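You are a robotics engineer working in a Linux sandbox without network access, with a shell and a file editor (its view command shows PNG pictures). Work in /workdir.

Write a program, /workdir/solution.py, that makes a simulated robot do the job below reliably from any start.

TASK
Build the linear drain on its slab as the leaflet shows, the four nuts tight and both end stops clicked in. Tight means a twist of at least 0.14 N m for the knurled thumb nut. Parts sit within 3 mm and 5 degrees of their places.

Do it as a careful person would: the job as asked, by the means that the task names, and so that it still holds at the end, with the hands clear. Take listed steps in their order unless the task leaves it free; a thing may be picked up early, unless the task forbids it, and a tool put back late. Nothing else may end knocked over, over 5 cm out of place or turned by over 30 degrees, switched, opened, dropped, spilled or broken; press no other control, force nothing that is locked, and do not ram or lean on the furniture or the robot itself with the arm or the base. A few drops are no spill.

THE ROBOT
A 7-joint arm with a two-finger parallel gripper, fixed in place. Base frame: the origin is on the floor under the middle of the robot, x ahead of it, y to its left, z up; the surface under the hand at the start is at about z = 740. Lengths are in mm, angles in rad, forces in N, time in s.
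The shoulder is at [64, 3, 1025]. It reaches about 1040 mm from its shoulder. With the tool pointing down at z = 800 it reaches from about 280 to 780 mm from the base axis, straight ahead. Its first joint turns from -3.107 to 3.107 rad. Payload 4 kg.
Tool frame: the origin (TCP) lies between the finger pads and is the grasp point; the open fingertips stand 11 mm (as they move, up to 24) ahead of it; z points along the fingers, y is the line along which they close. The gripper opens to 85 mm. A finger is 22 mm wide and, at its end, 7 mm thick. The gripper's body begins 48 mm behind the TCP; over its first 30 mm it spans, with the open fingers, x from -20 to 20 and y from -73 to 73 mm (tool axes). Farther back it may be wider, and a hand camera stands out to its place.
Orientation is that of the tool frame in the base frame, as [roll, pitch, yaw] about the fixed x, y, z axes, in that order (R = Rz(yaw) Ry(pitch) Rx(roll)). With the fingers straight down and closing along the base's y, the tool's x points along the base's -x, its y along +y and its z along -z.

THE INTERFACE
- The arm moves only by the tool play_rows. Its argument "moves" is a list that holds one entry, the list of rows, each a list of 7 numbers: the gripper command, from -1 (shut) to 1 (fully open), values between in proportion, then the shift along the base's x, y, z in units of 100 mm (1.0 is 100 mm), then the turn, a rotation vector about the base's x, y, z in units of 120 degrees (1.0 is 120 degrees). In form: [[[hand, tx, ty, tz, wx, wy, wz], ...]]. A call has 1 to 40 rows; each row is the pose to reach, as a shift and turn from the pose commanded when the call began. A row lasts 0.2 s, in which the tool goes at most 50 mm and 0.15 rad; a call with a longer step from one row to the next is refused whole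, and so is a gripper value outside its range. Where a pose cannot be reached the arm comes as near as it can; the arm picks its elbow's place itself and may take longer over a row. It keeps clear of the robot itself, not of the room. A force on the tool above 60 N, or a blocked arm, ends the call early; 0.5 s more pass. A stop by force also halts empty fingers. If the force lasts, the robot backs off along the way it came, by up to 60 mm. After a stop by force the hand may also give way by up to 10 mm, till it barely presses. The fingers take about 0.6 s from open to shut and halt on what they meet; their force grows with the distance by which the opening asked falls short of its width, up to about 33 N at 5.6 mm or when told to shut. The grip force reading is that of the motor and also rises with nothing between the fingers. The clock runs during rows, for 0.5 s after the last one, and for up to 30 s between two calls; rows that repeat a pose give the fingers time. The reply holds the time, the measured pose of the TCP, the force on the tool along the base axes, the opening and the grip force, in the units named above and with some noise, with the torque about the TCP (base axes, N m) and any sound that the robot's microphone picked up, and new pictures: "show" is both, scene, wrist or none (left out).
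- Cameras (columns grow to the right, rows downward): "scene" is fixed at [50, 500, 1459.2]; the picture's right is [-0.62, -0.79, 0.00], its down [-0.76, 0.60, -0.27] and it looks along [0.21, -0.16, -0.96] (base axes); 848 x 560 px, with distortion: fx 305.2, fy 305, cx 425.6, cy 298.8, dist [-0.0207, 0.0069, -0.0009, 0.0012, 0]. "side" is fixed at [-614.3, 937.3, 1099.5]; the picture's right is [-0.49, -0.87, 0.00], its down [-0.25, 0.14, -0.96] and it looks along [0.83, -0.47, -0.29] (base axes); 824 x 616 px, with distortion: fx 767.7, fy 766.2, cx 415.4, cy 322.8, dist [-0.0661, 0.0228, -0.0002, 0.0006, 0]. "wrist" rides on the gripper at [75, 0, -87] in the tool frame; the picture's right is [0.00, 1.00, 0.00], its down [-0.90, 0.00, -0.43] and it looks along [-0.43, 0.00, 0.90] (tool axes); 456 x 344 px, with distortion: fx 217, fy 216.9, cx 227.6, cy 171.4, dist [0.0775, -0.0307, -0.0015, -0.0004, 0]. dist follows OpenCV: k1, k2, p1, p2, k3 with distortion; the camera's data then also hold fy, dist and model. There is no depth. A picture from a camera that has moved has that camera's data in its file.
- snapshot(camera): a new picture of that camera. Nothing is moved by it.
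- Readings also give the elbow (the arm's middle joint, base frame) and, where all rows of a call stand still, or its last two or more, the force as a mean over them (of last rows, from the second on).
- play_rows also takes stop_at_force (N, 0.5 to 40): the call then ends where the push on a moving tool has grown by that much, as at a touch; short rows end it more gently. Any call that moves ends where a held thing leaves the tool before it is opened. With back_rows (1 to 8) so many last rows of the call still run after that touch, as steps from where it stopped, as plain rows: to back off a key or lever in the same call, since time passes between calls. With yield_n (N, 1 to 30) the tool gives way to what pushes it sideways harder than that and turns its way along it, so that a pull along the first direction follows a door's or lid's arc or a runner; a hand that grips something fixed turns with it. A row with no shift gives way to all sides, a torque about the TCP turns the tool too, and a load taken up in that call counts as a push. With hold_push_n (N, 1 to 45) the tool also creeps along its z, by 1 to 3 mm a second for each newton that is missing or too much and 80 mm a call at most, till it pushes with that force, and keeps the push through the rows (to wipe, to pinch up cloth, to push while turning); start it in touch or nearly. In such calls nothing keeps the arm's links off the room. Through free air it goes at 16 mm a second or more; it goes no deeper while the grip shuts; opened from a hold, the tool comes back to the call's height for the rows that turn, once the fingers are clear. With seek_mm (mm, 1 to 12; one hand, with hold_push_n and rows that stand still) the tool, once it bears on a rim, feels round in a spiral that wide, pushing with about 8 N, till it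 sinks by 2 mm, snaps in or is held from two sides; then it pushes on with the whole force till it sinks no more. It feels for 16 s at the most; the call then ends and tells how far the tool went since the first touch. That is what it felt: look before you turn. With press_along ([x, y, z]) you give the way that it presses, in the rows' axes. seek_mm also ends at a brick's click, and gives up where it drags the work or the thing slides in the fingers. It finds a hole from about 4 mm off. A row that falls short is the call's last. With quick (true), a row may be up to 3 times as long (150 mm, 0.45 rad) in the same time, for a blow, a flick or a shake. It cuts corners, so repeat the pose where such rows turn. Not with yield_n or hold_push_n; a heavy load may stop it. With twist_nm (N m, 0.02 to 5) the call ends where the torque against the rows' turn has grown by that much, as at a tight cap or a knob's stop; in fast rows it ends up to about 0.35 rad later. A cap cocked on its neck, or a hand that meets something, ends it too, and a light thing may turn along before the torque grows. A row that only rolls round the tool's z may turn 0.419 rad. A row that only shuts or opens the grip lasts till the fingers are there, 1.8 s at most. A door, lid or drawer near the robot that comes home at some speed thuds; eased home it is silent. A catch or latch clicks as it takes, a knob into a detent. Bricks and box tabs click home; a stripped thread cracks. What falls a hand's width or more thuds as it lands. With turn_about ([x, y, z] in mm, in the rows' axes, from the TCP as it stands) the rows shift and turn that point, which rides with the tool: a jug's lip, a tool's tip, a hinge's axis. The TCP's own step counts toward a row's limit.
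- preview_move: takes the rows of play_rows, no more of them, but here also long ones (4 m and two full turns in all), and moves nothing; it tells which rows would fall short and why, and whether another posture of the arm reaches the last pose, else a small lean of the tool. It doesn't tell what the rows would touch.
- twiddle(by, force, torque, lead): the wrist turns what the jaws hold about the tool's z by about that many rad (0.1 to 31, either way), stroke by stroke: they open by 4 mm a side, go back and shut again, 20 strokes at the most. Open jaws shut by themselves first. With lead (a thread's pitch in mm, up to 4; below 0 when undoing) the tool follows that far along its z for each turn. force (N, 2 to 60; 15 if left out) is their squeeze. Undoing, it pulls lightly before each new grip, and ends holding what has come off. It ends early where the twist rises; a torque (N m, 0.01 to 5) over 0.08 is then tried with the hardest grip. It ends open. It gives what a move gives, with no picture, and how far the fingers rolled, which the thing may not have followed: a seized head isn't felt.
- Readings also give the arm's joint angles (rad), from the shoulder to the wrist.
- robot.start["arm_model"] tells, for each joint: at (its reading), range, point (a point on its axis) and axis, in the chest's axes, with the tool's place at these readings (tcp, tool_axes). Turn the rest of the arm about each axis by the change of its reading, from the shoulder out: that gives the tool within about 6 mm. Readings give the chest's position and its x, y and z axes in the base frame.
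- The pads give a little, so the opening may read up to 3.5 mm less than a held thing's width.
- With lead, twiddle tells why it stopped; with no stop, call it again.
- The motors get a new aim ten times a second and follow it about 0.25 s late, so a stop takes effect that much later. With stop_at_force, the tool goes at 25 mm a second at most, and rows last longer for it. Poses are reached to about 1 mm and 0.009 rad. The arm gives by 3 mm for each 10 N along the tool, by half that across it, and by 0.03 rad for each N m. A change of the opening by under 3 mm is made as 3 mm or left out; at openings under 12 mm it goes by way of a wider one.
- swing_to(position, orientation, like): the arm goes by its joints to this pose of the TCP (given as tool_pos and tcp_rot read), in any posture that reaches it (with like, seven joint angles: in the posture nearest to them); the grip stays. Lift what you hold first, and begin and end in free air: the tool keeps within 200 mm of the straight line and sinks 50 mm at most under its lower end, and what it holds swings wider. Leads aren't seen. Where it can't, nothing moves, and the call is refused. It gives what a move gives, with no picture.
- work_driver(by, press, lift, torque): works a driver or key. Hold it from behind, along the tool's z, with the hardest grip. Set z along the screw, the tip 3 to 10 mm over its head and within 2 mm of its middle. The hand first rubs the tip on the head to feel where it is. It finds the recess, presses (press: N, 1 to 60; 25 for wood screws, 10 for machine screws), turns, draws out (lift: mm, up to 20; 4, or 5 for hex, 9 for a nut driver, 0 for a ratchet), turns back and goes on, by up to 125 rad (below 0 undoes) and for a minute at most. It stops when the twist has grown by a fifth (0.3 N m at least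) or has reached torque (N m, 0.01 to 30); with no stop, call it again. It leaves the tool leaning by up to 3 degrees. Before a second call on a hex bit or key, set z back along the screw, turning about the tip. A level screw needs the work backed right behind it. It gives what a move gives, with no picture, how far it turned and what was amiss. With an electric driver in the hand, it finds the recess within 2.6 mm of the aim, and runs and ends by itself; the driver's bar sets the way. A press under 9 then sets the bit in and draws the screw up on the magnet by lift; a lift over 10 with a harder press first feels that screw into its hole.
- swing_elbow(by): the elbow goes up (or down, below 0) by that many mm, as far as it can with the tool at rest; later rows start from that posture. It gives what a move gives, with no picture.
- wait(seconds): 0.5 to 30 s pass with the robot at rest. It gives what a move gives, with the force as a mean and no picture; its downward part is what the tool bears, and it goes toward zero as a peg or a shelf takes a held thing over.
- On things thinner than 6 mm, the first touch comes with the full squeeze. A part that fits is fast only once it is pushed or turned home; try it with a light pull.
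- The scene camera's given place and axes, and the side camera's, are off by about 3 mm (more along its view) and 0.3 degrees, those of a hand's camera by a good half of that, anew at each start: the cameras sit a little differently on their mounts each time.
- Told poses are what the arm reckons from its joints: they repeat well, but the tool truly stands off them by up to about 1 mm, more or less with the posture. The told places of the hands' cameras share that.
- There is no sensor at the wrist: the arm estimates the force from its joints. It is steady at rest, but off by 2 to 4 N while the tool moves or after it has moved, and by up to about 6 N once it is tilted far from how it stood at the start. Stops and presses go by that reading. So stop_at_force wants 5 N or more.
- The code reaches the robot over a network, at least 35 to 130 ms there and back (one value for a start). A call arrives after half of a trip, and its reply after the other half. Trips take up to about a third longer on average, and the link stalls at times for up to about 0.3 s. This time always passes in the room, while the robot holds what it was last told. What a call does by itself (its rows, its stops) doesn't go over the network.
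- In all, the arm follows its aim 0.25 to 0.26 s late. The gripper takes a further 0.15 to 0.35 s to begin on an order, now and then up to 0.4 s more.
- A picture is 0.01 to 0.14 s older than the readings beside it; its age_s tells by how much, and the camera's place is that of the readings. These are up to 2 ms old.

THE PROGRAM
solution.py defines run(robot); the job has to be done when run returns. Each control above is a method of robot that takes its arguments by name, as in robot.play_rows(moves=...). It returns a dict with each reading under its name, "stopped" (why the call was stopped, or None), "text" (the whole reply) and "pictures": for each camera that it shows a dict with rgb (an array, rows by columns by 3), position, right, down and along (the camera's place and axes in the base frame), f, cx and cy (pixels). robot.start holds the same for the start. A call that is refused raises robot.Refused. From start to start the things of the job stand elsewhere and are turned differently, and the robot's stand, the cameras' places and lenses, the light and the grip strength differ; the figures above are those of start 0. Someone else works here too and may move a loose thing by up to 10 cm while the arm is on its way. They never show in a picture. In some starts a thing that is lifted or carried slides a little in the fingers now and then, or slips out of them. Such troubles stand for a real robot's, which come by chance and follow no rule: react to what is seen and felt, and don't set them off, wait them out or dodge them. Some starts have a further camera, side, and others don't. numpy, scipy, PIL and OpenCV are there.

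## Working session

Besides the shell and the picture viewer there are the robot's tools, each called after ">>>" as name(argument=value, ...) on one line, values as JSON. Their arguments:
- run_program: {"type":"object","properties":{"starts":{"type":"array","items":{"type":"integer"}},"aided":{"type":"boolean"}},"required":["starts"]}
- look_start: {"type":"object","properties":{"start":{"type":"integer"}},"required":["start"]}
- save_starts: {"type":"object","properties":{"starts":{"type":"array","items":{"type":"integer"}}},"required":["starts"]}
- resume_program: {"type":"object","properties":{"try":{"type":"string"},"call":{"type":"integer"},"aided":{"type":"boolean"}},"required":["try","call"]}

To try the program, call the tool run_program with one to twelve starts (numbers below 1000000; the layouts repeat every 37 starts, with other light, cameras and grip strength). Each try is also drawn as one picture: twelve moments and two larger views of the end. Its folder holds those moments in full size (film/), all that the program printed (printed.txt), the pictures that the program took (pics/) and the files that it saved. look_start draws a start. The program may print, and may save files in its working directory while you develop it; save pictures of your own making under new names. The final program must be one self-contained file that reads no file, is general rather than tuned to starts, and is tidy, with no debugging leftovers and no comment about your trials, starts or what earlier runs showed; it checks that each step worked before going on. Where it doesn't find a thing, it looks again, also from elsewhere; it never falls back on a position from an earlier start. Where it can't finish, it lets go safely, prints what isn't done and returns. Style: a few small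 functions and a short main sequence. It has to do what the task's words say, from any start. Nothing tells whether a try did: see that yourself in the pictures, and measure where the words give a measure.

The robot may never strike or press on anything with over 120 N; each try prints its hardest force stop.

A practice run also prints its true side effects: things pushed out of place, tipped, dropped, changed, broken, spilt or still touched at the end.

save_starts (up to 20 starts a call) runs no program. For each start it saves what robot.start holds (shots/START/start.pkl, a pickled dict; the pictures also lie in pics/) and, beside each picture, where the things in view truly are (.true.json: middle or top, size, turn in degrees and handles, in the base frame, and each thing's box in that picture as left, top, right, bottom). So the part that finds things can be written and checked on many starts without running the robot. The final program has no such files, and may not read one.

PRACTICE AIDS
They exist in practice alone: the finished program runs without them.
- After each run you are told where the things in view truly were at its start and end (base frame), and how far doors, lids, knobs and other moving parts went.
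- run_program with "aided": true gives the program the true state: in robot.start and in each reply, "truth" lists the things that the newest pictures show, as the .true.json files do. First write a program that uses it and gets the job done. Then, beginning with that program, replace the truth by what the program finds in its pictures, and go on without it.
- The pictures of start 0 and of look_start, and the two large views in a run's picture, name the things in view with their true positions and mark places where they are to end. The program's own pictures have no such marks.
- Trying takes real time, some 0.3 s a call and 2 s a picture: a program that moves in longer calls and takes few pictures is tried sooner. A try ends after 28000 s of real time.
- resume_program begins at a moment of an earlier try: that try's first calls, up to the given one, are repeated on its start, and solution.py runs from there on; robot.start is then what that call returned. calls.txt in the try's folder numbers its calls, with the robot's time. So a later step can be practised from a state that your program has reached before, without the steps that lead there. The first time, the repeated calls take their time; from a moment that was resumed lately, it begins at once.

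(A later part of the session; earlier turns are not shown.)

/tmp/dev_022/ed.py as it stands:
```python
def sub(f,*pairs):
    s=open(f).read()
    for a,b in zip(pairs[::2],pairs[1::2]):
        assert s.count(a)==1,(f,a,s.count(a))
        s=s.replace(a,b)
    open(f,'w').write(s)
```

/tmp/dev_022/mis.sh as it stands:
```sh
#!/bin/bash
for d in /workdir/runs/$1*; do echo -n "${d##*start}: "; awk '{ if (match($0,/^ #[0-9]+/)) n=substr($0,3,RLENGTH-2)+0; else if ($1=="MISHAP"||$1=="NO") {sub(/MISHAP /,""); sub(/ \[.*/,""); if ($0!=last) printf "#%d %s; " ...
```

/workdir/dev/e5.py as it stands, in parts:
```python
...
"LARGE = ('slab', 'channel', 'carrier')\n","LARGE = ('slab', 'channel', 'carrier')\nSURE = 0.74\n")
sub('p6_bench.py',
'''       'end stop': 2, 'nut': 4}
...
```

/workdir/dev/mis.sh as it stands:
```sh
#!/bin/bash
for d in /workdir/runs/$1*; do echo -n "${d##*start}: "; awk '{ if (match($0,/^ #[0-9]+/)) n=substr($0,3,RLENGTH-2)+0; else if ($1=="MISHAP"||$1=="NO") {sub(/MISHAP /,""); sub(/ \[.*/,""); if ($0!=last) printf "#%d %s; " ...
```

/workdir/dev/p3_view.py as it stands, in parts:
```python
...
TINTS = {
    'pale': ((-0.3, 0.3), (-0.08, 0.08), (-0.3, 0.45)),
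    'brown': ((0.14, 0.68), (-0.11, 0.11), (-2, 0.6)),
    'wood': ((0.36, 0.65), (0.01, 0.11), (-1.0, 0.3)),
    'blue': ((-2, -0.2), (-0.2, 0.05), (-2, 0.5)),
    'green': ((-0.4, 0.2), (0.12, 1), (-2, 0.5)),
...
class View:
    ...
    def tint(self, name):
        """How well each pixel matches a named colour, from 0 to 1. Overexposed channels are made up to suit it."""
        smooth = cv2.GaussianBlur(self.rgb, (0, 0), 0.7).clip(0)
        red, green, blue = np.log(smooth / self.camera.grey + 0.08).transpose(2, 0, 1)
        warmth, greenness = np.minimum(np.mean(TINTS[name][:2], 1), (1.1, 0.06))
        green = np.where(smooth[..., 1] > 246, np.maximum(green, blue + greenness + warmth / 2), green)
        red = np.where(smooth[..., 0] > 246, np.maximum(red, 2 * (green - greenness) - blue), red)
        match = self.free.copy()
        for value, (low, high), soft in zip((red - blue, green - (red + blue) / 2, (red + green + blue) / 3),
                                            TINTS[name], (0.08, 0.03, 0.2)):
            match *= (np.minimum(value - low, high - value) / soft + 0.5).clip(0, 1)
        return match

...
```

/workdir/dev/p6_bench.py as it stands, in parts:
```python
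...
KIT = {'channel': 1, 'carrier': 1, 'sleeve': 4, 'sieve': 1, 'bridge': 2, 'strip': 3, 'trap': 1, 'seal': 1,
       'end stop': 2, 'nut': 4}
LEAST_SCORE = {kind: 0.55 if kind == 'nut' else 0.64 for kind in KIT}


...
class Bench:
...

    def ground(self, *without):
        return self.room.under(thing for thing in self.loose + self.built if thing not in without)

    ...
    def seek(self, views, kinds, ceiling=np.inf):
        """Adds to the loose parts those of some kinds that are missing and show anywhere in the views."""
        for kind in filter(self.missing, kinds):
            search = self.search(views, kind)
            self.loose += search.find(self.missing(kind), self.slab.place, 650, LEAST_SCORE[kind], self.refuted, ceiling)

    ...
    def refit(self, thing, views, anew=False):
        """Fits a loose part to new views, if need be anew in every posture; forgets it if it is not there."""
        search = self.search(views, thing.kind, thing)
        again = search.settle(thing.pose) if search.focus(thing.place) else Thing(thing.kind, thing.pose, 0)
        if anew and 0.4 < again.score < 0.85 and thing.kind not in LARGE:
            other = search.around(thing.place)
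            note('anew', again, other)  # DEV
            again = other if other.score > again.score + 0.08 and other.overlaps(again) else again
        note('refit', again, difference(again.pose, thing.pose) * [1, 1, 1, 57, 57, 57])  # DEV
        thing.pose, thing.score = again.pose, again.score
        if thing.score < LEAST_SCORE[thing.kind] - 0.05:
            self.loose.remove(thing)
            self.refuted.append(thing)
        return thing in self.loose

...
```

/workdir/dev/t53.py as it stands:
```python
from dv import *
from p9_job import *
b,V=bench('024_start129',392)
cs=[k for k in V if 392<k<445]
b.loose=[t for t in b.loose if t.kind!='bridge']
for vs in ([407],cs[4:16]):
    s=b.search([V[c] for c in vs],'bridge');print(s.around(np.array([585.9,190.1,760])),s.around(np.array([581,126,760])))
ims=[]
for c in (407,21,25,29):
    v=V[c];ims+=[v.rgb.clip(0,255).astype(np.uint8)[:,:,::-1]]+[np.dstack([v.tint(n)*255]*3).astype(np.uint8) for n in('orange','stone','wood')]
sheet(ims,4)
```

View /workdir/dev/m1.png

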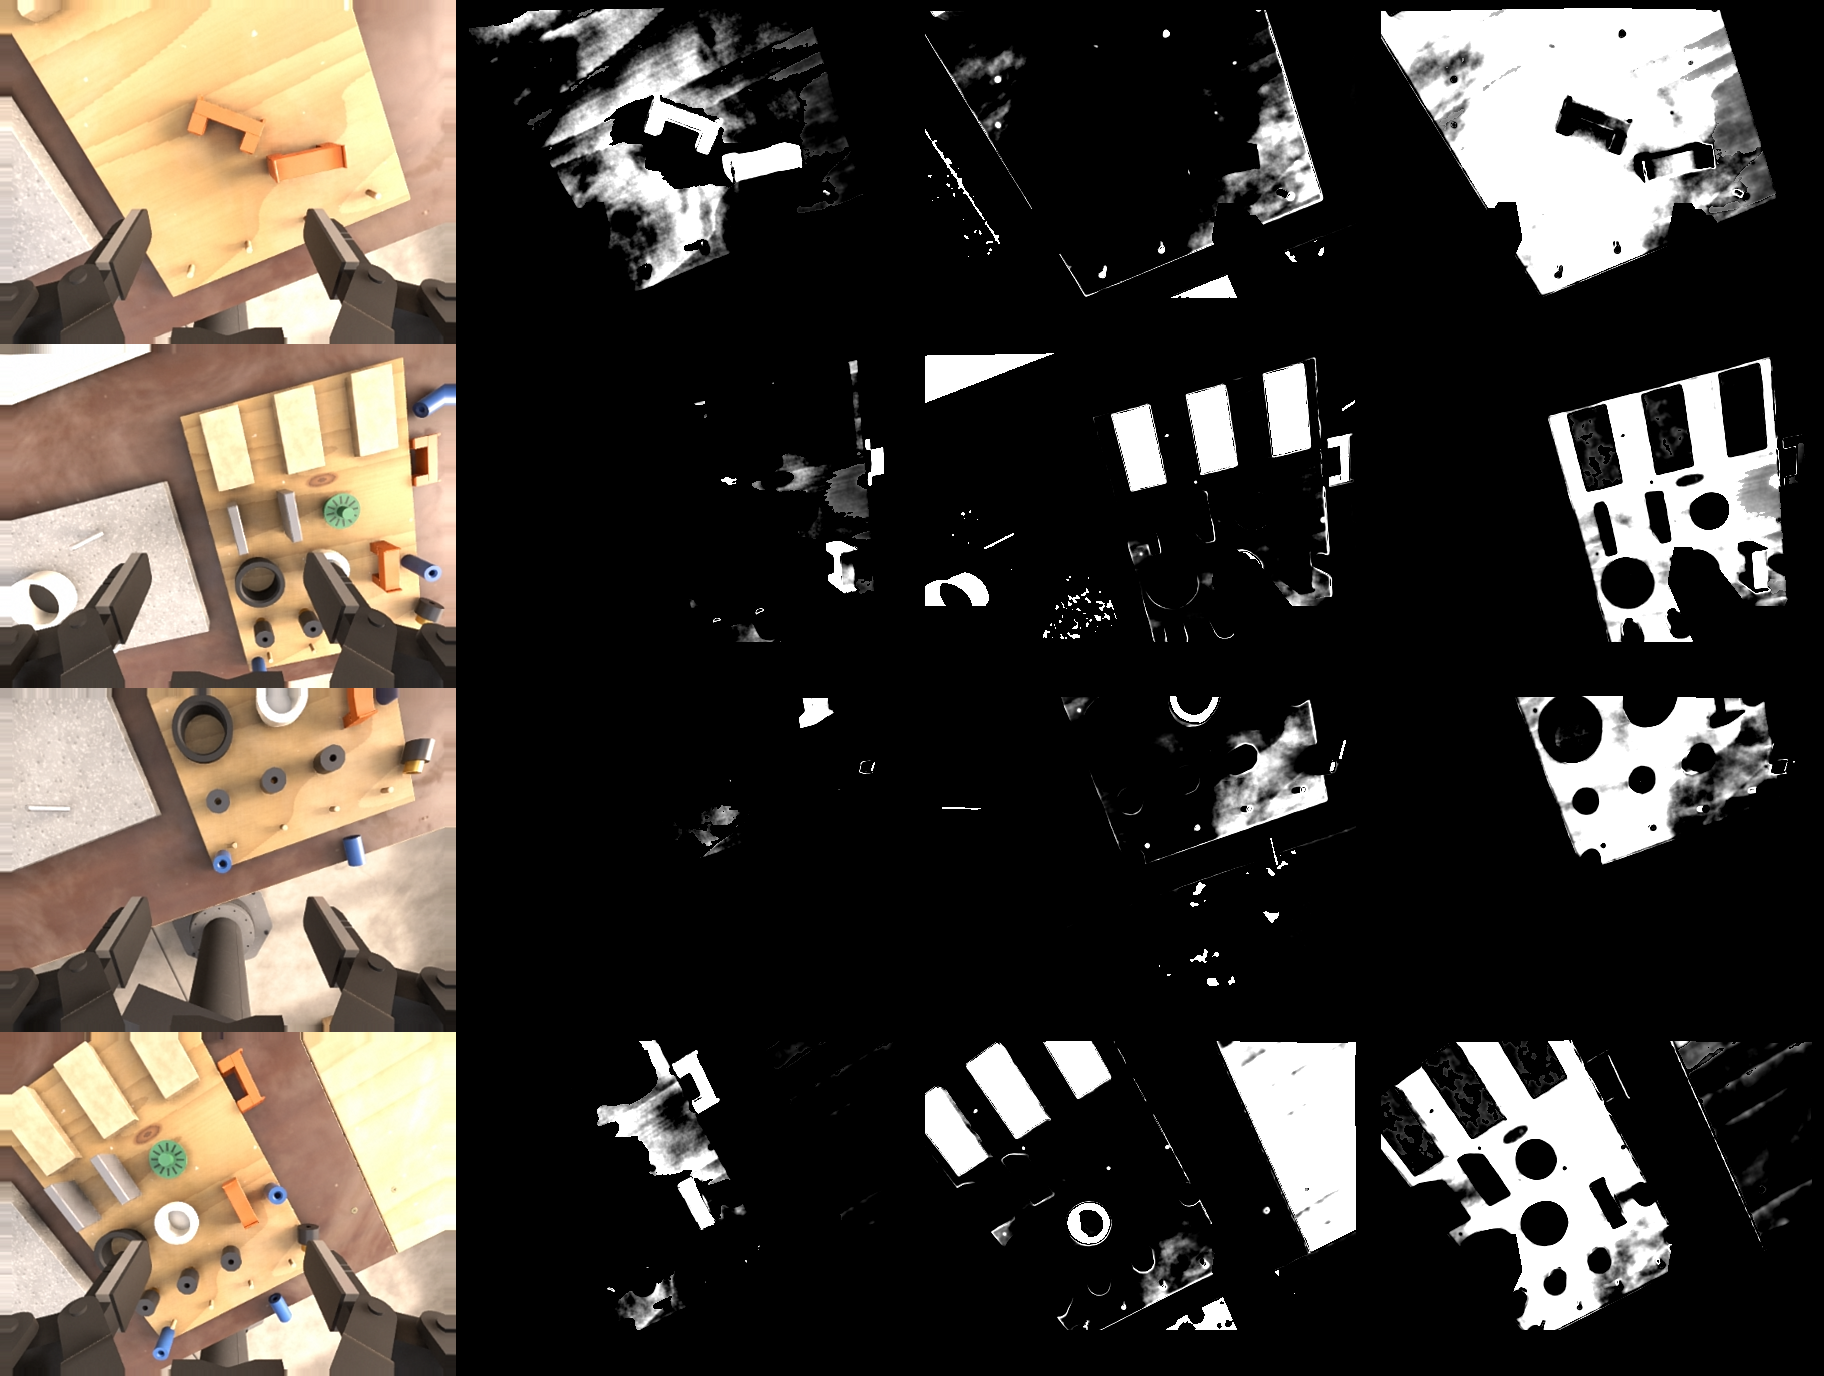

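```bash
cd /workdir/dev; python3 - <<'EOF'
from ed import sub
sub('p3_view.py',"np.minimum(np.mean(TINTS[name][:2], 1), (1.1, 0.06))","np.mean(TINTS[name][:2], 1).clip((-1, -0.005), (1.1, 0.06))")
sub('p6_bench.py',"LEAST_SCORE = {kind: 0.55 if kind == 'nut' else 0.64 for kind in KIT}\n","",
'''    def ground(self, *without):''','''    def least_score(self, kind):
        """How well a part has to fit the pictures to be believed in; less so the longer it has been sought."""
        return (0.55 if kind == 'nut' else 0.64) - 0.025 * min(self.mishaps, 5)

    def ground(self, *without):''',"650, LEAST_SCORE[kind], self.refuted","650, self.least_score(kind), self.refuted","thing.score < LEAST_SCORE[thing.kind] - 0.05","thing.score < self.least_score(thing.kind) - 0.05")
EOF
python3 t53.py; (python3 t23.py 024_start129 01*start52 024_start126 024_start125 022_start105 023_start112 023_start120 > /tmp/a.txt &) ; python3 t23.py 023_start113 023_start121 022_start100 022_start110 023_start117 023_start122 022_start109; sleep 15; cat /tmp/a.txt; python3 build.py
```

```text
<bridge [585.9 190.1 758.9] z[ 1.  0. -0.] x-179.8 s0.72> <bridge [579.5 126.9 764.7] z[-0.  0.  1.] x33.0 s0.83>
<bridge [585.6 190.  758.9] z[ 1.    0.01 -0.  ] x0.6 s0.76> <bridge [580.9 126.2 764.7] z[-0. -0.  1.] x33.0 s0.68>
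100  | 109  false end stop 0.72 | 110  | 113  low nut 0.70 90 false end stop 0.65 | 117  low nut 0.73 90 low nut 0.60 90 | 121  low nut 0.73 90 low nut 0.72 90 | 122  | 52  false end stop 0.66 | 105  | 112  | 120  | 125  low nut 0.71 90 | 126  false strip 0.65 | 129  low nut 0.69 90 false end stop 0.62 new strip 0.90 | 1567 lines
```

>>> run_program(starts=[133,1014,30,17,135,136,137,138,139,140,141,142])

```text
start 133: the program ran to its end; ended at 2532 s after 766 calls; force stops 0; side effects: none; picture: runs/026_start133/film.png
truly, at the start (base frame, mm): outlet seal middle [506.0, 286.0, 763.0], turned -45.0 degrees; height sleeve middle [428.0, 278.0, 756.0], turned 80.0 degrees; height sleeve middle [494.0, 81.0, 748.0], turned -22.0 degrees; height sleeve middle [394.0, 220.0, 768.0], turned -38.0 degrees; height sleeve middle [554.0, 97.0, 768.0], turned 127.0 degrees; drain channel middle [85.0, 709.0, 779.0], turned 46.0 degrees; support bridge middle [628.0, 263.0, 766.0], turned -45.0 degrees; support bridge middle [794.0, 269.0, 748.0], turned 144.0 degrees; odour trap middle [559.0, 233.0, 765.0], turned -45.0 degrees; hair sieve middle [663.0, 229.0, 767.0], turned 112.0 degrees; tile carrier middle [171.0, 625.0, 756.0], turned 46.0 degrees; stone strip middle [612.0, 392.0, 758.0], turned 45.0 degrees; stone strip middle [665.0, 339.0, 758.0], turned 45.0 degrees; stone strip middle [718.0, 286.0, 758.0], turned 45.0 degrees; knurled thumb nut middle [453.0, 247.0, 766.0], turned -45.0 degrees; knurled thumb nut middle [493.0, 207.0, 766.0], turned -45.0 degrees
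truly, at the end (base frame, mm): outlet seal middle [361.0, 487.0, 779.0], turned -22.0 degrees; height sleeve middle [340.0, 588.0, 776.0], turned 60.0 degrees; height sleeve middle [261.0, 508.0, 776.0], turned -135.0 degrees; height sleeve middle [460.0, 468.0, 776.0], turned -35.0 degrees; height sleeve middle [381.0, 388.0, 776.0], turned 156.0 degrees; drain channel middle [361.0, 486.0, 795.0], turned 135.0 degrees; support bridge middle [411.0, 437.0, 809.0], turned -45.0 degrees; support bridge middle [311.0, 537.0, 809.0], turned 135.0 degrees; odour trap middle [361.0, 487.0, 790.0], turned 62.0 degrees; hair sieve middle [361.0, 486.0, 803.0], turned 157.0 degrees; tile carrier middle [362.0, 486.0, 823.0], turned 135.0 degrees; stone strip middle [305.0, 544.0, 829.0], turned 135.0 degrees; stone strip middle [420.0, 429.0, 829.0], turned 135.0 degrees; stone strip middle [362.0, 487.0, 829.0], turned 135.0 degrees; knurled thumb nut middle [461.0, 468.0, 809.0], turned -56.0 degrees; knurled thumb nut middle [381.0, 387.0, 809.0], turned -45.0 degrees
The drain is built.

start 1014: the program ran to its end; ended at 2228 s after 685 calls; force stops 0; side effects: none; picture: runs/026_start1014/film.png
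truly, at the start (base frame, mm): outlet seal middle [470.0, 251.0, 763.0], turned -45.0 degrees; height sleeve middle [384.0, 177.0, 768.0], turned -45.0 degrees; height sleeve middle [424.0, 138.0, 768.0], turned -45.0 degrees; height sleeve middle [554.0, 139.0, 768.0], turned 124.0 degrees; height sleeve middle [507.0, 11.0, 756.0], turned -32.0 degrees; drain channel middle [46.0, 678.0, 779.0], turned 45.0 degrees; support bridge middle [593.0, 228.0, 766.0], turned -45.0 degrees; support bridge middle [342.0, 220.0, 748.0], turned -100.0 degrees; odour trap middle [523.0, 198.0, 765.0], turned -45.0 degrees; hair sieve middle [622.0, 176.0, 767.0], turned 116.0 degrees; tile carrier middle [131.0, 594.0, 756.0], turned 45.0 degrees; stone strip middle [576.0, 357.0, 758.0], turned 45.0 degrees; stone strip middle [629.0, 304.0, 758.0], turned 45.0 degrees; stone strip middle [696.0, 204.0, 757.0], turned -63.0 degrees; knurled thumb nut middle [418.0, 211.0, 766.0], turned -45.0 degrees; knurled thumb nut middle [457.0, 172.0, 766.0], turned -45.0 degrees
truly, at the end (base frame, mm): outlet seal middle [335.0, 463.0, 779.0], turned 16.0 degrees; height sleeve middle [436.0, 444.0, 776.0], turned -25.0 degrees; height sleeve middle [356.0, 362.0, 776.0], turned -14.0 degrees; height sleeve middle [314.0, 563.0, 776.0], turned 170.0 degrees; height sleeve middle [236.0, 482.0, 776.0], turned 53.0 degrees; drain channel middle [336.0, 463.0, 795.0], turned 136.0 degrees; support bridge middle [386.0, 415.0, 809.0], turned -44.0 degrees; support bridge middle [286.0, 512.0, 809.0], turned 135.0 degrees; odour trap middle [335.0, 463.0, 790.0], turned -18.0 degrees; hair sieve middle [334.0, 462.0, 803.0], turned 173.0 degrees; tile carrier middle [161.0, 554.0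, 760.0], turned 75.0 degrees; stone strip middle [576.0, 357.0, 758.0], turned 45.0 degrees; stone strip middle [629.0, 304.0, 758.0], turned 45.0 degrees; stone strip middle [696.0, 204.0, 757.0], turned -63.0 degrees; knurled thumb nut middle [315.0, 563.0, 809.0], turned -36.0 degrees; knurled thumb nut middle [436.0, 444.0, 809.0], turned -50.0 degrees
Stopped, as there is no way to grip the carrier. Not done: carrier, strip, strip, strip.

start 30: the program ran to its end; ended at 1855 s after 515 calls; force stops 0; side effects: none; picture: runs/026_start30/film.png
truly, at the start (base frame, mm): outlet seal middle [435.0, 286.0, 763.0], turned -45.0 degrees; height sleeve middle [329.0, 160.0, 748.0], turned -41.0 degrees; height sleeve middle [461.0, 33.0, 748.0], turned 54.0 degrees; height sleeve middle [525.0, 200.0, 768.0], turned -154.0 degrees; height sleeve middle [390.0, 185.0, 768.0], turned 33.0 degrees; drain channel middle [17.0, 718.0, 779.0], turned 45.0 degrees; support bridge middle [557.0, 263.0, 766.0], turned -45.0 degrees; support bridge middle [597.0, 223.0, 766.0], turned -45.0 degrees; odour trap middle [488.0, 233.0, 765.0], turned -45.0 degrees; hair sieve middle [564.0, 166.0, 767.0], turned 63.0 degrees; tile carrier middle [102.0, 634.0, 756.0], turned 45.0 degrees; stone strip middle [541.0, 392.0, 758.0], turned 45.0 degrees; stone strip middle [594.0, 339.0, 758.0], turned 45.0 degrees; stone strip middle [688.0, 274.0, 758.0], turned 136.0 degrees; knurled thumb nut middle [383.0, 247.0, 766.0], turned -45.0 degrees; knurled thumb nut middle [422.0, 207.0, 766.0], turned -45.0 degrees
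truly, at the end (base frame, mm): outlet seal middle [290.0, 488.0, 779.0], turned -29.0 degrees; height sleeve middle [190.0, 507.0, 776.0], turned 15.0 degrees; height sleeve middle [270.0, 587.0, 776.0], turned 148.0 degrees; height sleeve middle [310.0, 387.0, 776.0], turned -78.0 degrees; height sleeve middle [390.0, 467.0, 776.0], turned 58.0 degrees; drain channel middle [290.0, 488.0, 795.0], turned 135.0 degrees; support bridge middle [240.0, 538.0, 809.0], turned -45.0 degrees; support bridge middle [340.0, 439.0, 809.0], turned -45.0 degrees; odour trap middle [290.0, 488.0, 790.0], turned -28.0 degrees; hair sieve middle [290.0, 487.0, 803.0], turned 113.0 degrees; tile carrier middle [291.0, 488.0, 823.0], turned 135.0 degrees; stone strip middle [234.0, 545.0, 829.0], turned 136.0 degrees; stone strip middle [290.0, 489.0, 829.0], turned 135.0 degrees; stone strip middle [349.0, 431.0, 829.0], turned -45.0 degrees; knurled thumb nut middle [189.0, 507.0, 809.0], turned -28.0 degrees; knurled thumb nut middle [310.0, 387.0, 809.0], turned -33.0 degrees
The drain is built.

start 17: the program ran to its end; ended at 2476 s after 790 calls; force stops 0; side effects: none; picture: runs/026_start17/film.png
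truly, at the start (base frame, mm): outlet seal middle [506.0, 357.0, 763.0], turned -45.0 degrees; height sleeve middle [580.0, 130.0, 748.0], turned 36.0 degrees; height sleeve middle [673.0, 283.0, 768.0], turned 166.0 degrees; height sleeve middle [555.0, 124.0, 756.0], turned 97.0 degrees; height sleeve middle [517.0, 210.0, 768.0], turned -45.0 degrees; drain channel middle [112.0, 802.0, 779.0], turned 46.0 degrees; support bridge middle [628.0, 334.0, 766.0], turned -45.0 degrees; support bridge middle [471.0, 156.0, 748.0], turned 121.0 degrees; odour trap middle [571.0, 296.0, 765.0], turned 121.0 degrees; hair sieve middle [612.0, 251.0, 767.0], turned -45.0 degrees; tile carrier middle [199.0, 719.0, 756.0], turned 46.0 degrees; stone strip middle [612.0, 463.0, 758.0], turned 45.0 degrees; stone strip middle [665.0, 410.0, 758.0], turned 45.0 degrees; stone strip middle [718.0, 357.0, 758.0], turned 45.0 degrees; knurled thumb nut middle [453.0, 317.0, 766.0], turned -45.0 degrees; knurled thumb nut middle [493.0, 278.0, 766.0], turned -45.0 degrees
truly, at the end (base frame, mm): outlet seal middle [351.0, 549.0, 779.0], turned -26.0 degrees; height sleeve middle [251.0, 568.0, 776.0], turned -102.0 degrees; height sleeve middle [452.0, 529.0, 776.0], turned -164.0 degrees; height sleeve middle [331.0, 648.0, 776.0], turned 153.0 degrees; height sleeve middle [372.0, 448.0, 776.0], turned -27.0 degrees; drain channel middle [351.0, 549.0, 795.0], turned 135.0 degrees; support bridge middle [401.0, 500.0, 809.0], turned -45.0 degrees; support bridge middle [302.0, 598.0, 809.0], turned 135.0 degrees; odour trap middle [352.0, 549.0, 790.0], turned 143.0 degrees; hair sieve middle [352.0, 549.0, 803.0], turned -10.0 degrees; tile carrier middle [203.0,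 720.0, 756.0], turned 48.0 degrees; stone strip middle [612.0, 463.0, 758.0], turned 45.0 degrees; stone strip middle [665.0, 410.0, 758.0], turned 45.0 degrees; stone strip middle [718.0, 357.0, 758.0], turned 45.0 degrees; knurled thumb nut middle [250.0, 568.0, 809.0], turned -34.0 degrees; knurled thumb nut middle [330.0, 649.0, 809.0], turned -31.0 degrees
Stopped, as there is no way to grip the carrier. Not done: carrier, strip, strip, strip.

start 135: the program ran to its end; ended at 2081 s after 606 calls; force stops 0; side effects: none; picture: runs/026_start135/film.png
truly, at the start (base frame, mm): outlet seal middle [499.0, 283.0, 763.0], turned -46.0 degrees; height sleeve middle [486.0, 108.0, 768.0], turned 89.0 degrees; height sleeve middle [665.0, 153.0, 748.0], turned -108.0 degrees; height sleeve middle [561.0, 126.0, 768.0], turned -22.0 degrees; height sleeve middle [383.0, 221.0, 768.0], turned 79.0 degrees; drain channel middle [99.0, 735.0, 779.0], turned 45.0 degrees; support bridge middle [621.0, 257.0, 766.0], turned -46.0 degrees; support bridge middle [535.0, 248.0, 766.0], turned 130.0 degrees; odour trap middle [443.0, 149.0, 765.0], turned 43.0 degrees; hair sieve middle [602.0, 188.0, 767.0], turned -47.0 degrees; tile carrier middle [152.0, 607.0, 756.0], turned -130.0 degrees; stone strip middle [607.0, 387.0, 758.0], turned 44.0 degrees; stone strip middle [659.0, 333.0, 758.0], turned 44.0 degrees; stone strip middle [711.0, 279.0, 758.0], turned 44.0 degrees; knurled thumb nut middle [446.0, 244.0, 766.0], turned -46.0 degrees; knurled thumb nut middle [505.0, 200.0, 763.0], turned 93.0 degrees
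truly, at the end (base frame, mm): outlet seal middle [361.0, 487.0, 779.0], turned -21.0 degrees; height sleeve middle [341.0, 588.0, 776.0], turned 127.0 degrees; height sleeve middle [261.0, 508.0, 776.0], turned 114.0 degrees; height sleeve middle [381.0, 387.0, 776.0], turned 13.0 degrees; height sleeve middle [461.0, 467.0, 776.0], turned 79.0 degrees; drain channel middle [361.0, 487.0, 795.0], turned 135.0 degrees; support bridge middle [311.0, 537.0, 809.0], turned -45.0 degrees; support bridge middle [410.0, 437.0, 809.0], turned 135.0 degrees; odour trap middle [360.0, 487.0, 790.0], turned 66.0 degrees; hair sieve middle [361.0, 487.0, 803.0], turned -5.0 degrees; tile carrier middle [361.0, 487.0, 823.0], turned -45.0 degrees; stone strip middle [419.0, 428.0, 829.0], turned 134.0 degrees; stone strip middle [303.0, 545.0, 829.0], turned 135.0 degrees; stone strip middle [360.0, 487.0, 829.0], turned 134.0 degrees; knurled thumb nut middle [381.0, 387.0, 809.0], turned -70.0 degrees; knurled thumb nut middle [341.0, 588.0, 809.0], turned -35.0 degrees
The drain is built.

start 136: the program ran to its end; ended at 1948 s after 552 calls; force stops 0; side effects: none; picture: runs/026_start136/film.png
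truly, at the start (base frame, mm): outlet seal middle [532.0, 126.0, 760.0], turned 129.0 degrees; height sleeve middle [679.0, 274.0, 768.0], turned 14.0 degrees; height sleeve middle [659.0, 195.0, 768.0], turned -14.0 degrees; height sleeve middle [639.0, 322.0, 768.0], turned 142.0 degrees; height sleeve middle [623.0, 97.0, 768.0], turned -162.0 degrees; drain channel middle [183.0, 730.0, 779.0], turned 47.0 degrees; support bridge middle [446.0, 220.0, 754.0], turned -32.0 degrees; support bridge middle [738.0, 202.0, 766.0], turned -127.0 degrees; odour trap middle [629.0, 233.0, 765.0], turned -45.0 degrees; hair sieve middle [701.0, 153.0, 767.0], turned -91.0 degrees; tile carrier middle [270.0, 648.0, 756.0], turned 47.0 degrees; stone strip middle [682.0, 392.0, 758.0], turned 45.0 degrees; stone strip middle [735.0, 339.0, 758.0], turned 45.0 degrees; stone strip middle [778.0, 260.0, 758.0], turned 70.0 degrees; knurled thumb nut middle [524.0, 247.0, 766.0], turned -45.0 degrees; knurled thumb nut middle [564.0, 207.0, 766.0], turned -45.0 degrees
truly, at the end (base frame, mm): outlet seal middle [431.0, 488.0, 779.0], turned -166.0 degrees; height sleeve middle [332.0, 508.0, 776.0], turned 105.0 degrees; height sleeve middle [412.0, 587.0, 776.0], turned 59.0 degrees; height sleeve middle [532.0, 468.0, 776.0], turned -128.0 degrees; height sleeve middle [452.0, 387.0, 776.0], turned -136.0 degrees; drain channel middle [431.0, 488.0, 795.0], turned 135.0 degrees; support bridge middle [383.0, 538.0, 809.0], turned -45.0 degrees; support bridge middle [481.0, 439.0, 809.0], turned -45.0 degrees; odour trap middle [432.0, 487.0, 790.0], turned -22.0 degrees; hair sieve middle [432.0, 487.0, 803.0], turned -43.0 degrees; tile carrier middle [433.0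, 488.0, 823.0], turned 135.0 degrees; stone strip middle [433.0, 488.0, 829.0], turned 135.0 degrees; stone strip middle [376.0, 545.0, 829.0], turned 135.0 degrees; stone strip middle [491.0, 430.0, 829.0], turned 135.0 degrees; knurled thumb nut middle [532.0, 468.0, 809.0], turned -48.0 degrees; knurled thumb nut middle [451.0, 387.0, 809.0], turned -47.0 degrees
The drain is built.

start 137: the program ran to its end; ended at 1837 s after 496 calls; force stops 0; side effects: none; picture: runs/026_start137/film.png
truly, at the start (base frame, mm): outlet seal middle [435.0, 286.0, 763.0], turned -45.0 degrees; height sleeve middle [295.0, 194.0, 748.0], turned 132.0 degrees; height sleeve middle [396.0, 164.0, 768.0], turned 49.0 degrees; height sleeve middle [426.0, 73.0, 748.0], turned 136.0 degrees; height sleeve middle [486.0, 93.0, 768.0], turned 51.0 degrees; drain channel middle [23.0, 721.0, 779.0], turned 45.0 degrees; support bridge middle [619.0, 193.0, 760.0], turned -31.0 degrees; support bridge middle [573.0, 231.0, 766.0], turned 90.0 degrees; odour trap middle [488.0, 233.0, 765.0], turned -45.0 degrees; hair sieve middle [528.0, 170.0, 767.0], turned 50.0 degrees; tile carrier middle [108.0, 637.0, 756.0], turned 45.0 degrees; stone strip middle [541.0, 392.0, 758.0], turned 45.0 degrees; stone strip middle [594.0, 339.0, 758.0], turned 45.0 degrees; stone strip middle [655.0, 279.0, 758.0], turned -49.0 degrees; knurled thumb nut middle [383.0, 247.0, 766.0], turned -45.0 degrees; knurled thumb nut middle [422.0, 207.0, 766.0], turned -45.0 degrees
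truly, at the end (base frame, mm): outlet seal middle [289.0, 487.0, 779.0], turned -31.0 degrees; height sleeve middle [190.0, 507.0, 776.0], turned 75.0 degrees; height sleeve middle [309.0, 387.0, 776.0], turned 81.0 degrees; height sleeve middle [269.0, 588.0, 776.0], turned -164.0 degrees; height sleeve middle [389.0, 467.0, 776.0], turned 82.0 degrees; drain channel middle [289.0, 487.0, 795.0], turned 135.0 degrees; support bridge middle [240.0, 537.0, 809.0], turned -46.0 degrees; support bridge middle [338.0, 438.0, 809.0], turned 135.0 degrees; odour trap middle [289.0, 487.0, 790.0], turned -30.0 degrees; hair sieve middle [288.0, 487.0, 803.0], turned 84.0 degrees; tile carrier middle [289.0, 489.0, 823.0], turned 135.0 degrees; stone strip middle [288.0, 489.0, 829.0], turned 135.0 degrees; stone strip middle [233.0, 545.0, 829.0], turned 135.0 degrees; stone strip middle [347.0, 430.0, 829.0], turned 135.0 degrees; knurled thumb nut middle [390.0, 467.0, 809.0], turned -54.0 degrees; knurled thumb nut middle [309.0, 387.0, 809.0], turned -57.0 degrees
The drain is built.

start 138: the program ran to its end; ended at 1980 s after 557 calls; force stops 0; side effects: none; picture: runs/026_start138/film.png
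truly, at the start (base frame, mm): outlet seal middle [541.0, 322.0, 763.0], turned -45.0 degrees; height sleeve middle [570.0, 420.0, 756.0], turned 0.0 degrees; height sleeve middle [691.0, 189.0, 756.0], turned 81.0 degrees; height sleeve middle [548.0, 134.0, 768.0], turned -26.0 degrees; height sleeve middle [613.0, 112.0, 756.0], turned 143.0 degrees; drain channel middle [134.0, 771.0, 779.0], turned 45.0 degrees; support bridge middle [762.0, 238.0, 748.0], turned -154.0 degrees; support bridge middle [664.0, 296.0, 766.0], turned -151.0 degrees; odour trap middle [594.0, 269.0, 765.0], turned -45.0 degrees; hair sieve middle [647.0, 216.0, 767.0], turned -45.0 degrees; tile carrier middle [189.0, 633.0, 756.0], turned -141.0 degrees; stone strip middle [647.0, 428.0, 758.0], turned 45.0 degrees; stone strip middle [700.0, 375.0, 758.0], turned 45.0 degrees; stone strip middle [753.0, 322.0, 758.0], turned 45.0 degrees; knurled thumb nut middle [489.0, 282.0, 766.0], turned -45.0 degrees; knurled thumb nut middle [528.0, 243.0, 766.0], turned -45.0 degrees
truly, at the end (base frame, mm): outlet seal middle [396.0, 524.0, 779.0], turned -26.0 degrees; height sleeve middle [417.0, 423.0, 776.0], turned 62.0 degrees; height sleeve middle [376.0, 623.0, 776.0], turned 89.0 degrees; height sleeve middle [496.0, 504.0, 776.0], turned 2.0 degrees; height sleeve middle [296.0, 543.0, 776.0], turned 160.0 degrees; drain channel middle [396.0, 524.0, 795.0], turned 135.0 degrees; support bridge middle [347.0, 574.0, 809.0], turned -45.0 degrees; support bridge middle [446.0, 474.0, 809.0], turned -45.0 degrees; odour trap middle [396.0, 525.0, 790.0], turned -29.0 degrees; hair sieve middle [396.0, 524.0, 803.0], turned -11.0 degrees; tile carrier middle [395.0, 525.0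, 823.0], turned -45.0 degrees; stone strip middle [647.0, 427.0, 758.0], turned 44.0 degrees; stone strip middle [338.0, 582.0, 829.0], turned 135.0 degrees; stone strip middle [396.0, 525.0, 829.0], turned 135.0 degrees; knurled thumb nut middle [416.0, 423.0, 809.0], turned -63.0 degrees; knurled thumb nut middle [496.0, 503.0, 809.0], turned -48.0 degrees
The drain is built.

start 139: the program ran to its end; ended at 1951 s after 554 calls; force stops 0; side effects: none; picture: runs/026_start139/film.png
truly, at the start (base frame, mm): outlet seal middle [436.0, 300.0, 763.0], turned -111.0 degrees; height sleeve middle [326.0, 156.0, 748.0], turned 139.0 degrees; height sleeve middle [558.0, 210.0, 768.0], turned 163.0 degrees; height sleeve middle [572.0, 257.0, 768.0], turned -141.0 degrees; height sleeve middle [560.0, 100.0, 748.0], turned -131.0 degrees; drain channel middle [28.0, 735.0, 779.0], turned 45.0 degrees; support bridge middle [303.0, 236.0, 748.0], turned -14.0 degrees; support bridge middle [606.0, 155.0, 748.0], turned -158.0 degrees; odour trap middle [451.0, 83.0, 765.0], turned 55.0 degrees; hair sieve middle [491.0, 219.0, 767.0], turned -114.0 degrees; tile carrier middle [113.0, 651.0, 756.0], turned 45.0 degrees; stone strip middle [541.0, 392.0, 758.0], turned 45.0 degrees; stone strip middle [594.0, 339.0, 758.0], turned 45.0 degrees; stone strip middle [647.0, 286.0, 758.0], turned 45.0 degrees; knurled thumb nut middle [364.0, 270.0, 763.0], turned 143.0 degrees; knurled thumb nut middle [422.0, 207.0, 766.0], turned -45.0 degrees
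truly, at the end (base frame, mm): outlet seal middle [289.0, 488.0, 779.0], turned -86.0 degrees; height sleeve middle [270.0, 588.0, 776.0], turned -59.0 degrees; height sleeve middle [310.0, 387.0, 776.0], turned -174.0 degrees; height sleeve middle [390.0, 468.0, 776.0], turned -106.0 degrees; height sleeve middle [189.0, 508.0, 776.0], turned 39.0 degrees; drain channel middle [289.0, 489.0, 795.0], turned 135.0 degrees; support bridge middle [240.0, 538.0, 809.0], turned 135.0 degrees; support bridge middle [339.0, 439.0, 809.0], turned 135.0 degrees; odour trap middle [289.0, 488.0, 790.0], turned 88.0 degrees; hair sieve middle [289.0, 488.0, 803.0], turned -83.0 degrees; tile carrier middle [289.0, 489.0, 823.0], turned 136.0 degrees; stone strip middle [289.0, 489.0, 829.0], turned 135.0 degrees; stone strip middle [231.0, 545.0, 829.0], turned 136.0 degrees; stone strip middle [346.0, 433.0, 829.0], turned 136.0 degrees; knurled thumb nut middle [189.0, 508.0, 809.0], turned -36.0 degrees; knurled thumb nut middle [390.0, 468.0, 809.0], turned -37.0 degrees
The drain is built.

start 140: the program ran to its end; ended at 2072 s after 651 calls; force stops 0; side effects: none; picture: runs/026_start140/film.png
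truly, at the start (base frame, mm): outlet seal middle [541.0, 251.0, 763.0], turned -45.0 degrees; height sleeve middle [388.0, 203.0, 748.0], turned 73.0 degrees; height sleeve middle [693.0, 181.0, 768.0], turned -62.0 degrees; height sleeve middle [534.0, 98.0, 768.0], turned -45.0 degrees; height sleeve middle [578.0, 30.0, 768.0], turned 49.0 degrees; drain channel middle [172.0, 693.0, 776.0], turned 48.0 degrees; support bridge middle [667.0, 244.0, 766.0], turned 42.0 degrees; support bridge middle [827.0, 241.0, 748.0], turned 90.0 degrees; odour trap middle [594.0, 198.0, 765.0], turned -45.0 degrees; hair sieve middle [695.0, 92.0, 757.0], turned -148.0 degrees; tile carrier middle [238.0, 593.0, 756.0], turned 45.0 degrees; stone strip middle [647.0, 357.0, 758.0], turned 45.0 degrees; stone strip middle [700.0, 304.0, 758.0], turned 45.0 degrees; stone strip middle [753.0, 251.0, 758.0], turned 45.0 degrees; knurled thumb nut middle [489.0, 211.0, 766.0], turned -45.0 degrees; knurled thumb nut middle [528.0, 172.0, 766.0], turned -45.0 degrees
truly, at the end (base frame, mm): outlet seal middle [396.0, 453.0, 779.0], turned -7.0 degrees; height sleeve middle [295.0, 473.0, 776.0], turned -177.0 degrees; height sleeve middle [375.0, 553.0, 776.0], turned -12.0 degrees; height sleeve middle [496.0, 432.0, 776.0], turned -28.0 degrees; height sleeve middle [416.0, 353.0, 776.0], turned 85.0 degrees; drain channel middle [396.0, 454.0, 795.0], turned 135.0 degrees; support bridge middle [445.0, 404.0, 809.0], turned 135.0 degrees; support bridge middle [346.0, 503.0, 809.0], turned 135.0 degrees; odour trap middle [396.0, 454.0, 790.0], turned -23.0 degrees; hair sieve middle [396.0, 454.0, 803.0], turned -166.0 degrees; tile carrier middle [238.0, 593.0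, 756.0], turned 45.0 degrees; stone strip middle [647.0, 357.0, 758.0], turned 45.0 degrees; stone strip middle [700.0, 304.0, 758.0], turned 45.0 degrees; stone strip middle [753.0, 251.0, 758.0], turned 45.0 degrees; knurled thumb nut middle [496.0, 433.0, 809.0], turned -50.0 degrees; knurled thumb nut middle [416.0, 352.0, 809.0], turned -49.0 degrees
Stopped, as there is no way to grip the carrier. Not done: carrier, strip, strip, strip.

start 141: the program ran to its end; ended at 1857 s after 501 calls; force stops 0; side effects: none; picture: runs/026_start141/film.png
truly, at the start (base frame, mm): outlet seal middle [435.0, 286.0, 763.0], turned -45.0 degrees; height sleeve middle [329.0, 160.0, 748.0], turned -41.0 degrees; height sleeve middle [461.0, 33.0, 748.0], turned 54.0 degrees; height sleeve middle [525.0, 200.0, 768.0], turned -154.0 degrees; height sleeve middle [390.0, 185.0, 768.0], turned 33.0 degrees; drain channel middle [17.0, 718.0, 779.0], turned 45.0 degrees; support bridge middle [557.0, 263.0, 766.0], turned -45.0 degrees; support bridge middle [597.0, 223.0, 766.0], turned -45.0 degrees; odour trap middle [488.0, 233.0, 765.0], turned -45.0 degrees; hair sieve middle [564.0, 166.0, 767.0], turned 63.0 degrees; tile carrier middle [102.0, 634.0, 756.0], turned 45.0 degrees; stone strip middle [541.0, 392.0, 758.0], turned 45.0 degrees; stone strip middle [594.0, 339.0, 758.0], turned 45.0 degrees; stone strip middle [688.0, 274.0, 758.0], turned 136.0 degrees; knurled thumb nut middle [383.0, 247.0, 766.0], turned -45.0 degrees; knurled thumb nut middle [422.0, 207.0, 766.0], turned -45.0 degrees
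truly, at the end (base frame, mm): outlet seal middle [289.0, 485.0, 779.0], turned -23.0 degrees; height sleeve middle [270.0, 585.0, 776.0], turned 29.0 degrees; height sleeve middle [190.0, 504.0, 776.0], turned 148.0 degrees; height sleeve middle [311.0, 385.0, 776.0], turned -74.0 degrees; height sleeve middle [390.0, 466.0, 776.0], turned 71.0 degrees; drain channel middle [289.0, 486.0, 795.0], turned 135.0 degrees; support bridge middle [240.0, 535.0, 809.0], turned -45.0 degrees; support bridge middle [340.0, 437.0, 809.0], turned -45.0 degrees; odour trap middle [289.0, 485.0, 790.0], turned -32.0 degrees; hair sieve middle [290.0, 485.0, 803.0], turned 106.0 degrees; tile carrier middle [290.0, 486.0, 823.0], turned 135.0 degrees; stone strip middle [233.0, 544.0, 829.0], turned 135.0 degrees; stone strip middle [291.0, 486.0, 829.0], turned 135.0 degrees; stone strip middle [349.0, 429.0, 829.0], turned -45.0 degrees; knurled thumb nut middle [189.0, 505.0, 809.0], turned -52.0 degrees; knurled thumb nut middle [310.0, 385.0, 809.0], turned -32.0 degrees
The drain is built.

start 142: the program ran to its end; ended at 1927 s after 531 calls; force stops 0; side effects: none; picture: runs/026_start142/film.png
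truly, at the start (base frame, mm): outlet seal middle [541.0, 251.0, 763.0], turned -45.0 degrees; height sleeve middle [429.0, 189.0, 768.0], turned -113.0 degrees; height sleeve middle [703.0, 132.0, 756.0], turned -153.0 degrees; height sleeve middle [598.0, 25.0, 756.0], turned -148.0 degrees; height sleeve middle [777.0, 175.0, 748.0], turned -126.0 degrees; drain channel middle [154.0, 704.0, 779.0], turned 44.0 degrees; support bridge middle [663.0, 228.0, 766.0], turned -45.0 degrees; support bridge middle [472.0, 126.0, 760.0], turned -164.0 degrees; odour trap middle [594.0, 198.0, 765.0], turned -45.0 degrees; hair sieve middle [647.0, 145.0, 767.0], turned -45.0 degrees; tile carrier middle [279.0, 665.0, 756.0], turned 39.0 degrees; stone strip middle [647.0, 357.0, 758.0], turned 45.0 degrees; stone strip middle [700.0, 304.0, 758.0], turned 45.0 degrees; stone strip middle [753.0, 251.0, 758.0], turned 45.0 degrees; knurled thumb nut middle [469.0, 233.0, 763.0], turned 98.0 degrees; knurled thumb nut middle [528.0, 172.0, 766.0], turned -45.0 degrees
truly, at the end (base frame, mm): outlet seal middle [395.0, 453.0, 779.0], turned -17.0 degrees; height sleeve middle [496.0, 433.0, 776.0], turned -92.0 degrees; height sleeve middle [377.0, 553.0, 776.0], turned -104.0 degrees; height sleeve middle [416.0, 352.0, 776.0], turned -108.0 degrees; height sleeve middle [296.0, 473.0, 776.0], turned -163.0 degrees; drain channel middle [395.0, 452.0, 795.0], turned 135.0 degrees; support bridge middle [445.0, 404.0, 809.0], turned -44.0 degrees; support bridge middle [346.0, 501.0, 809.0], turned -45.0 degrees; odour trap middle [396.0, 452.0, 790.0], turned -13.0 degrees; hair sieve middle [396.0, 452.0, 803.0], turned -6.0 degrees; tile carrier middle [396.0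, 452.0, 823.0], turned 136.0 degrees; stone strip middle [339.0, 509.0, 829.0], turned 136.0 degrees; stone strip middle [455.0, 395.0, 829.0], turned -44.0 degrees; stone strip middle [397.0, 452.0, 829.0], turned 136.0 degrees; knurled thumb nut middle [295.0, 472.0, 809.0], turned -59.0 degrees; knurled thumb nut middle [376.0, 553.0, 809.0], turned 3.0 degrees
The drain is built.
```

```bash
cd /workdir/dev; ls; ./mis.sh 026
```

```text
__pycache__
build.py
cam.py
cols.pkl
devlog.py
dv.py
e1.py
e2.py
e3.py
e4.py
e5.py
e6.py
ed.py
ev.sh
kin.py
last.sh
leaf.py
lg.sh
m1.png
m2.png
m3.png
measure.py
mis.sh
mont.py
nuts.py
o1.txt
o2.txt
o3.txt
o4.txt
ortho.py
p1_geo.py
p2_shapes.py
p3_view.py
p4_find.py
p5_arm.py
p6_bench.py
p7_grasp.py
p8_hand.py
p9_job.py
r_a.py
r_survey.py
stats.py
t0.py
t1.py
t10.py
t11.py
t12.py
t13.py
t14.py
t15.py
t16.py
t17.py
t18.py
t19.py
t2.py
t20.py
t21.py
t22.py
t23.py
t24.py
t25.py
t26.py
t27.py
t28.py
t29.py
t3.py
t30.py
t31.py
t32.py
t33.py
t34.py
t35.py
t36.py
t37.py
t38.py
t39.py
t4.py
t40.py
t41.py
t42.py
t43.py
t44.py
t45.py
t46.py
t47.py
t48.py
t49.py
t5.py
t50.py
t51.py
t52.py
t53.py
t54.py
t55.py
t6.py
t7.py
t8.py
t9.py
x.py
1014: #40 the seal is not in the fingers; #256 the nut is not in the fingers; #495 the carrier is not in the fingers; +#520 NO GRASP <carrier; +++++++#558 there is no way to grip the carrier; #562 NO GRASP <carrier; +++++++#576 there is no way to grip the carrier; #580 NO GRASP <carrier; +++++++#594 there is no way to grip the carrier; #598 NO GRASP <carrier; +++++++#612 there is no way to grip the carrier; #616 NO GRASP <carrier; +++++++#630 there is no way to grip the carrier; #634 NO GRASP <carrier; +++++++#648 there is no way to grip the carrier; #652 NO GRASP <carrier; +++++++#666 there is no way to grip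 the carrier; #670 NO GRASP <carrier; +++++++#684 there is no way to grip the carrier; 
133: #270 NO GRASP <nut; #345 the end stop is not in the fingers; #418 NO GRASP <trap; #454 no trap is to be seen; #466 NO GRASP <trap; #470 the trap has moved; #652 the carrier is not in the fingers; 
135: #577 the strip does not go into its seat; 
136: #432 the strip does not go into its seat; +
137: 
138: #466 the strip is not in the fingers; 
139: 
140: #474 NO GRASP <carrier; +++++++#488 there is no way to grip the carrier; #492 NO GRASP <carrier; +++++++#506 there is no way to grip the carrier; #510 NO GRASP <carrier; +++++++#524 there is no way to grip the carrier; #528 NO GRASP <carrier; +++++++#542 there is no way to grip the carrier; #546 NO GRASP <carrier; +++++++#560 there is no way to grip the carrier; #564 NO GRASP <carrier; +++++++#578 there is no way to grip the carrier; #582 NO GRASP <carrier; +++++++#596 there is no way to grip the carrier; #600 NO GRASP <carrier; +++++++#614 there is no way to grip the carrier; #618 NO GRASP <carrier; +++++++#632 there is no way to grip the carrier; #636 NO GRASP <carrier; +++++++#650 there is no way to grip the carrier; 
141: 
142: 
17: #100 the sleeve has moved; #172 the channel is not in the fingers; #380 the end stop has moved; ++#420 NO GRASP <end stop; #567 the bridge does not go into its seat; #604 the carrier is not in the fingers; +++#685 NO GRASP <carrier; +++++++#699 there is no way to grip the carrier; #703 NO GRASP <carrier; +++++++#717 there is no way to grip the carrier; #721 NO GRASP <carrier; +++++++#735 there is no way to grip the carrier; #739 NO GRASP <carrier; +++++++#753 there is no way to grip the carrier; #757 NO GRASP <carrier; +++++++#771 there is no way to grip the carrier; #775 NO GRASP <carrier; +++++++#789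 there is no way to grip the carrier; 
30: 
```

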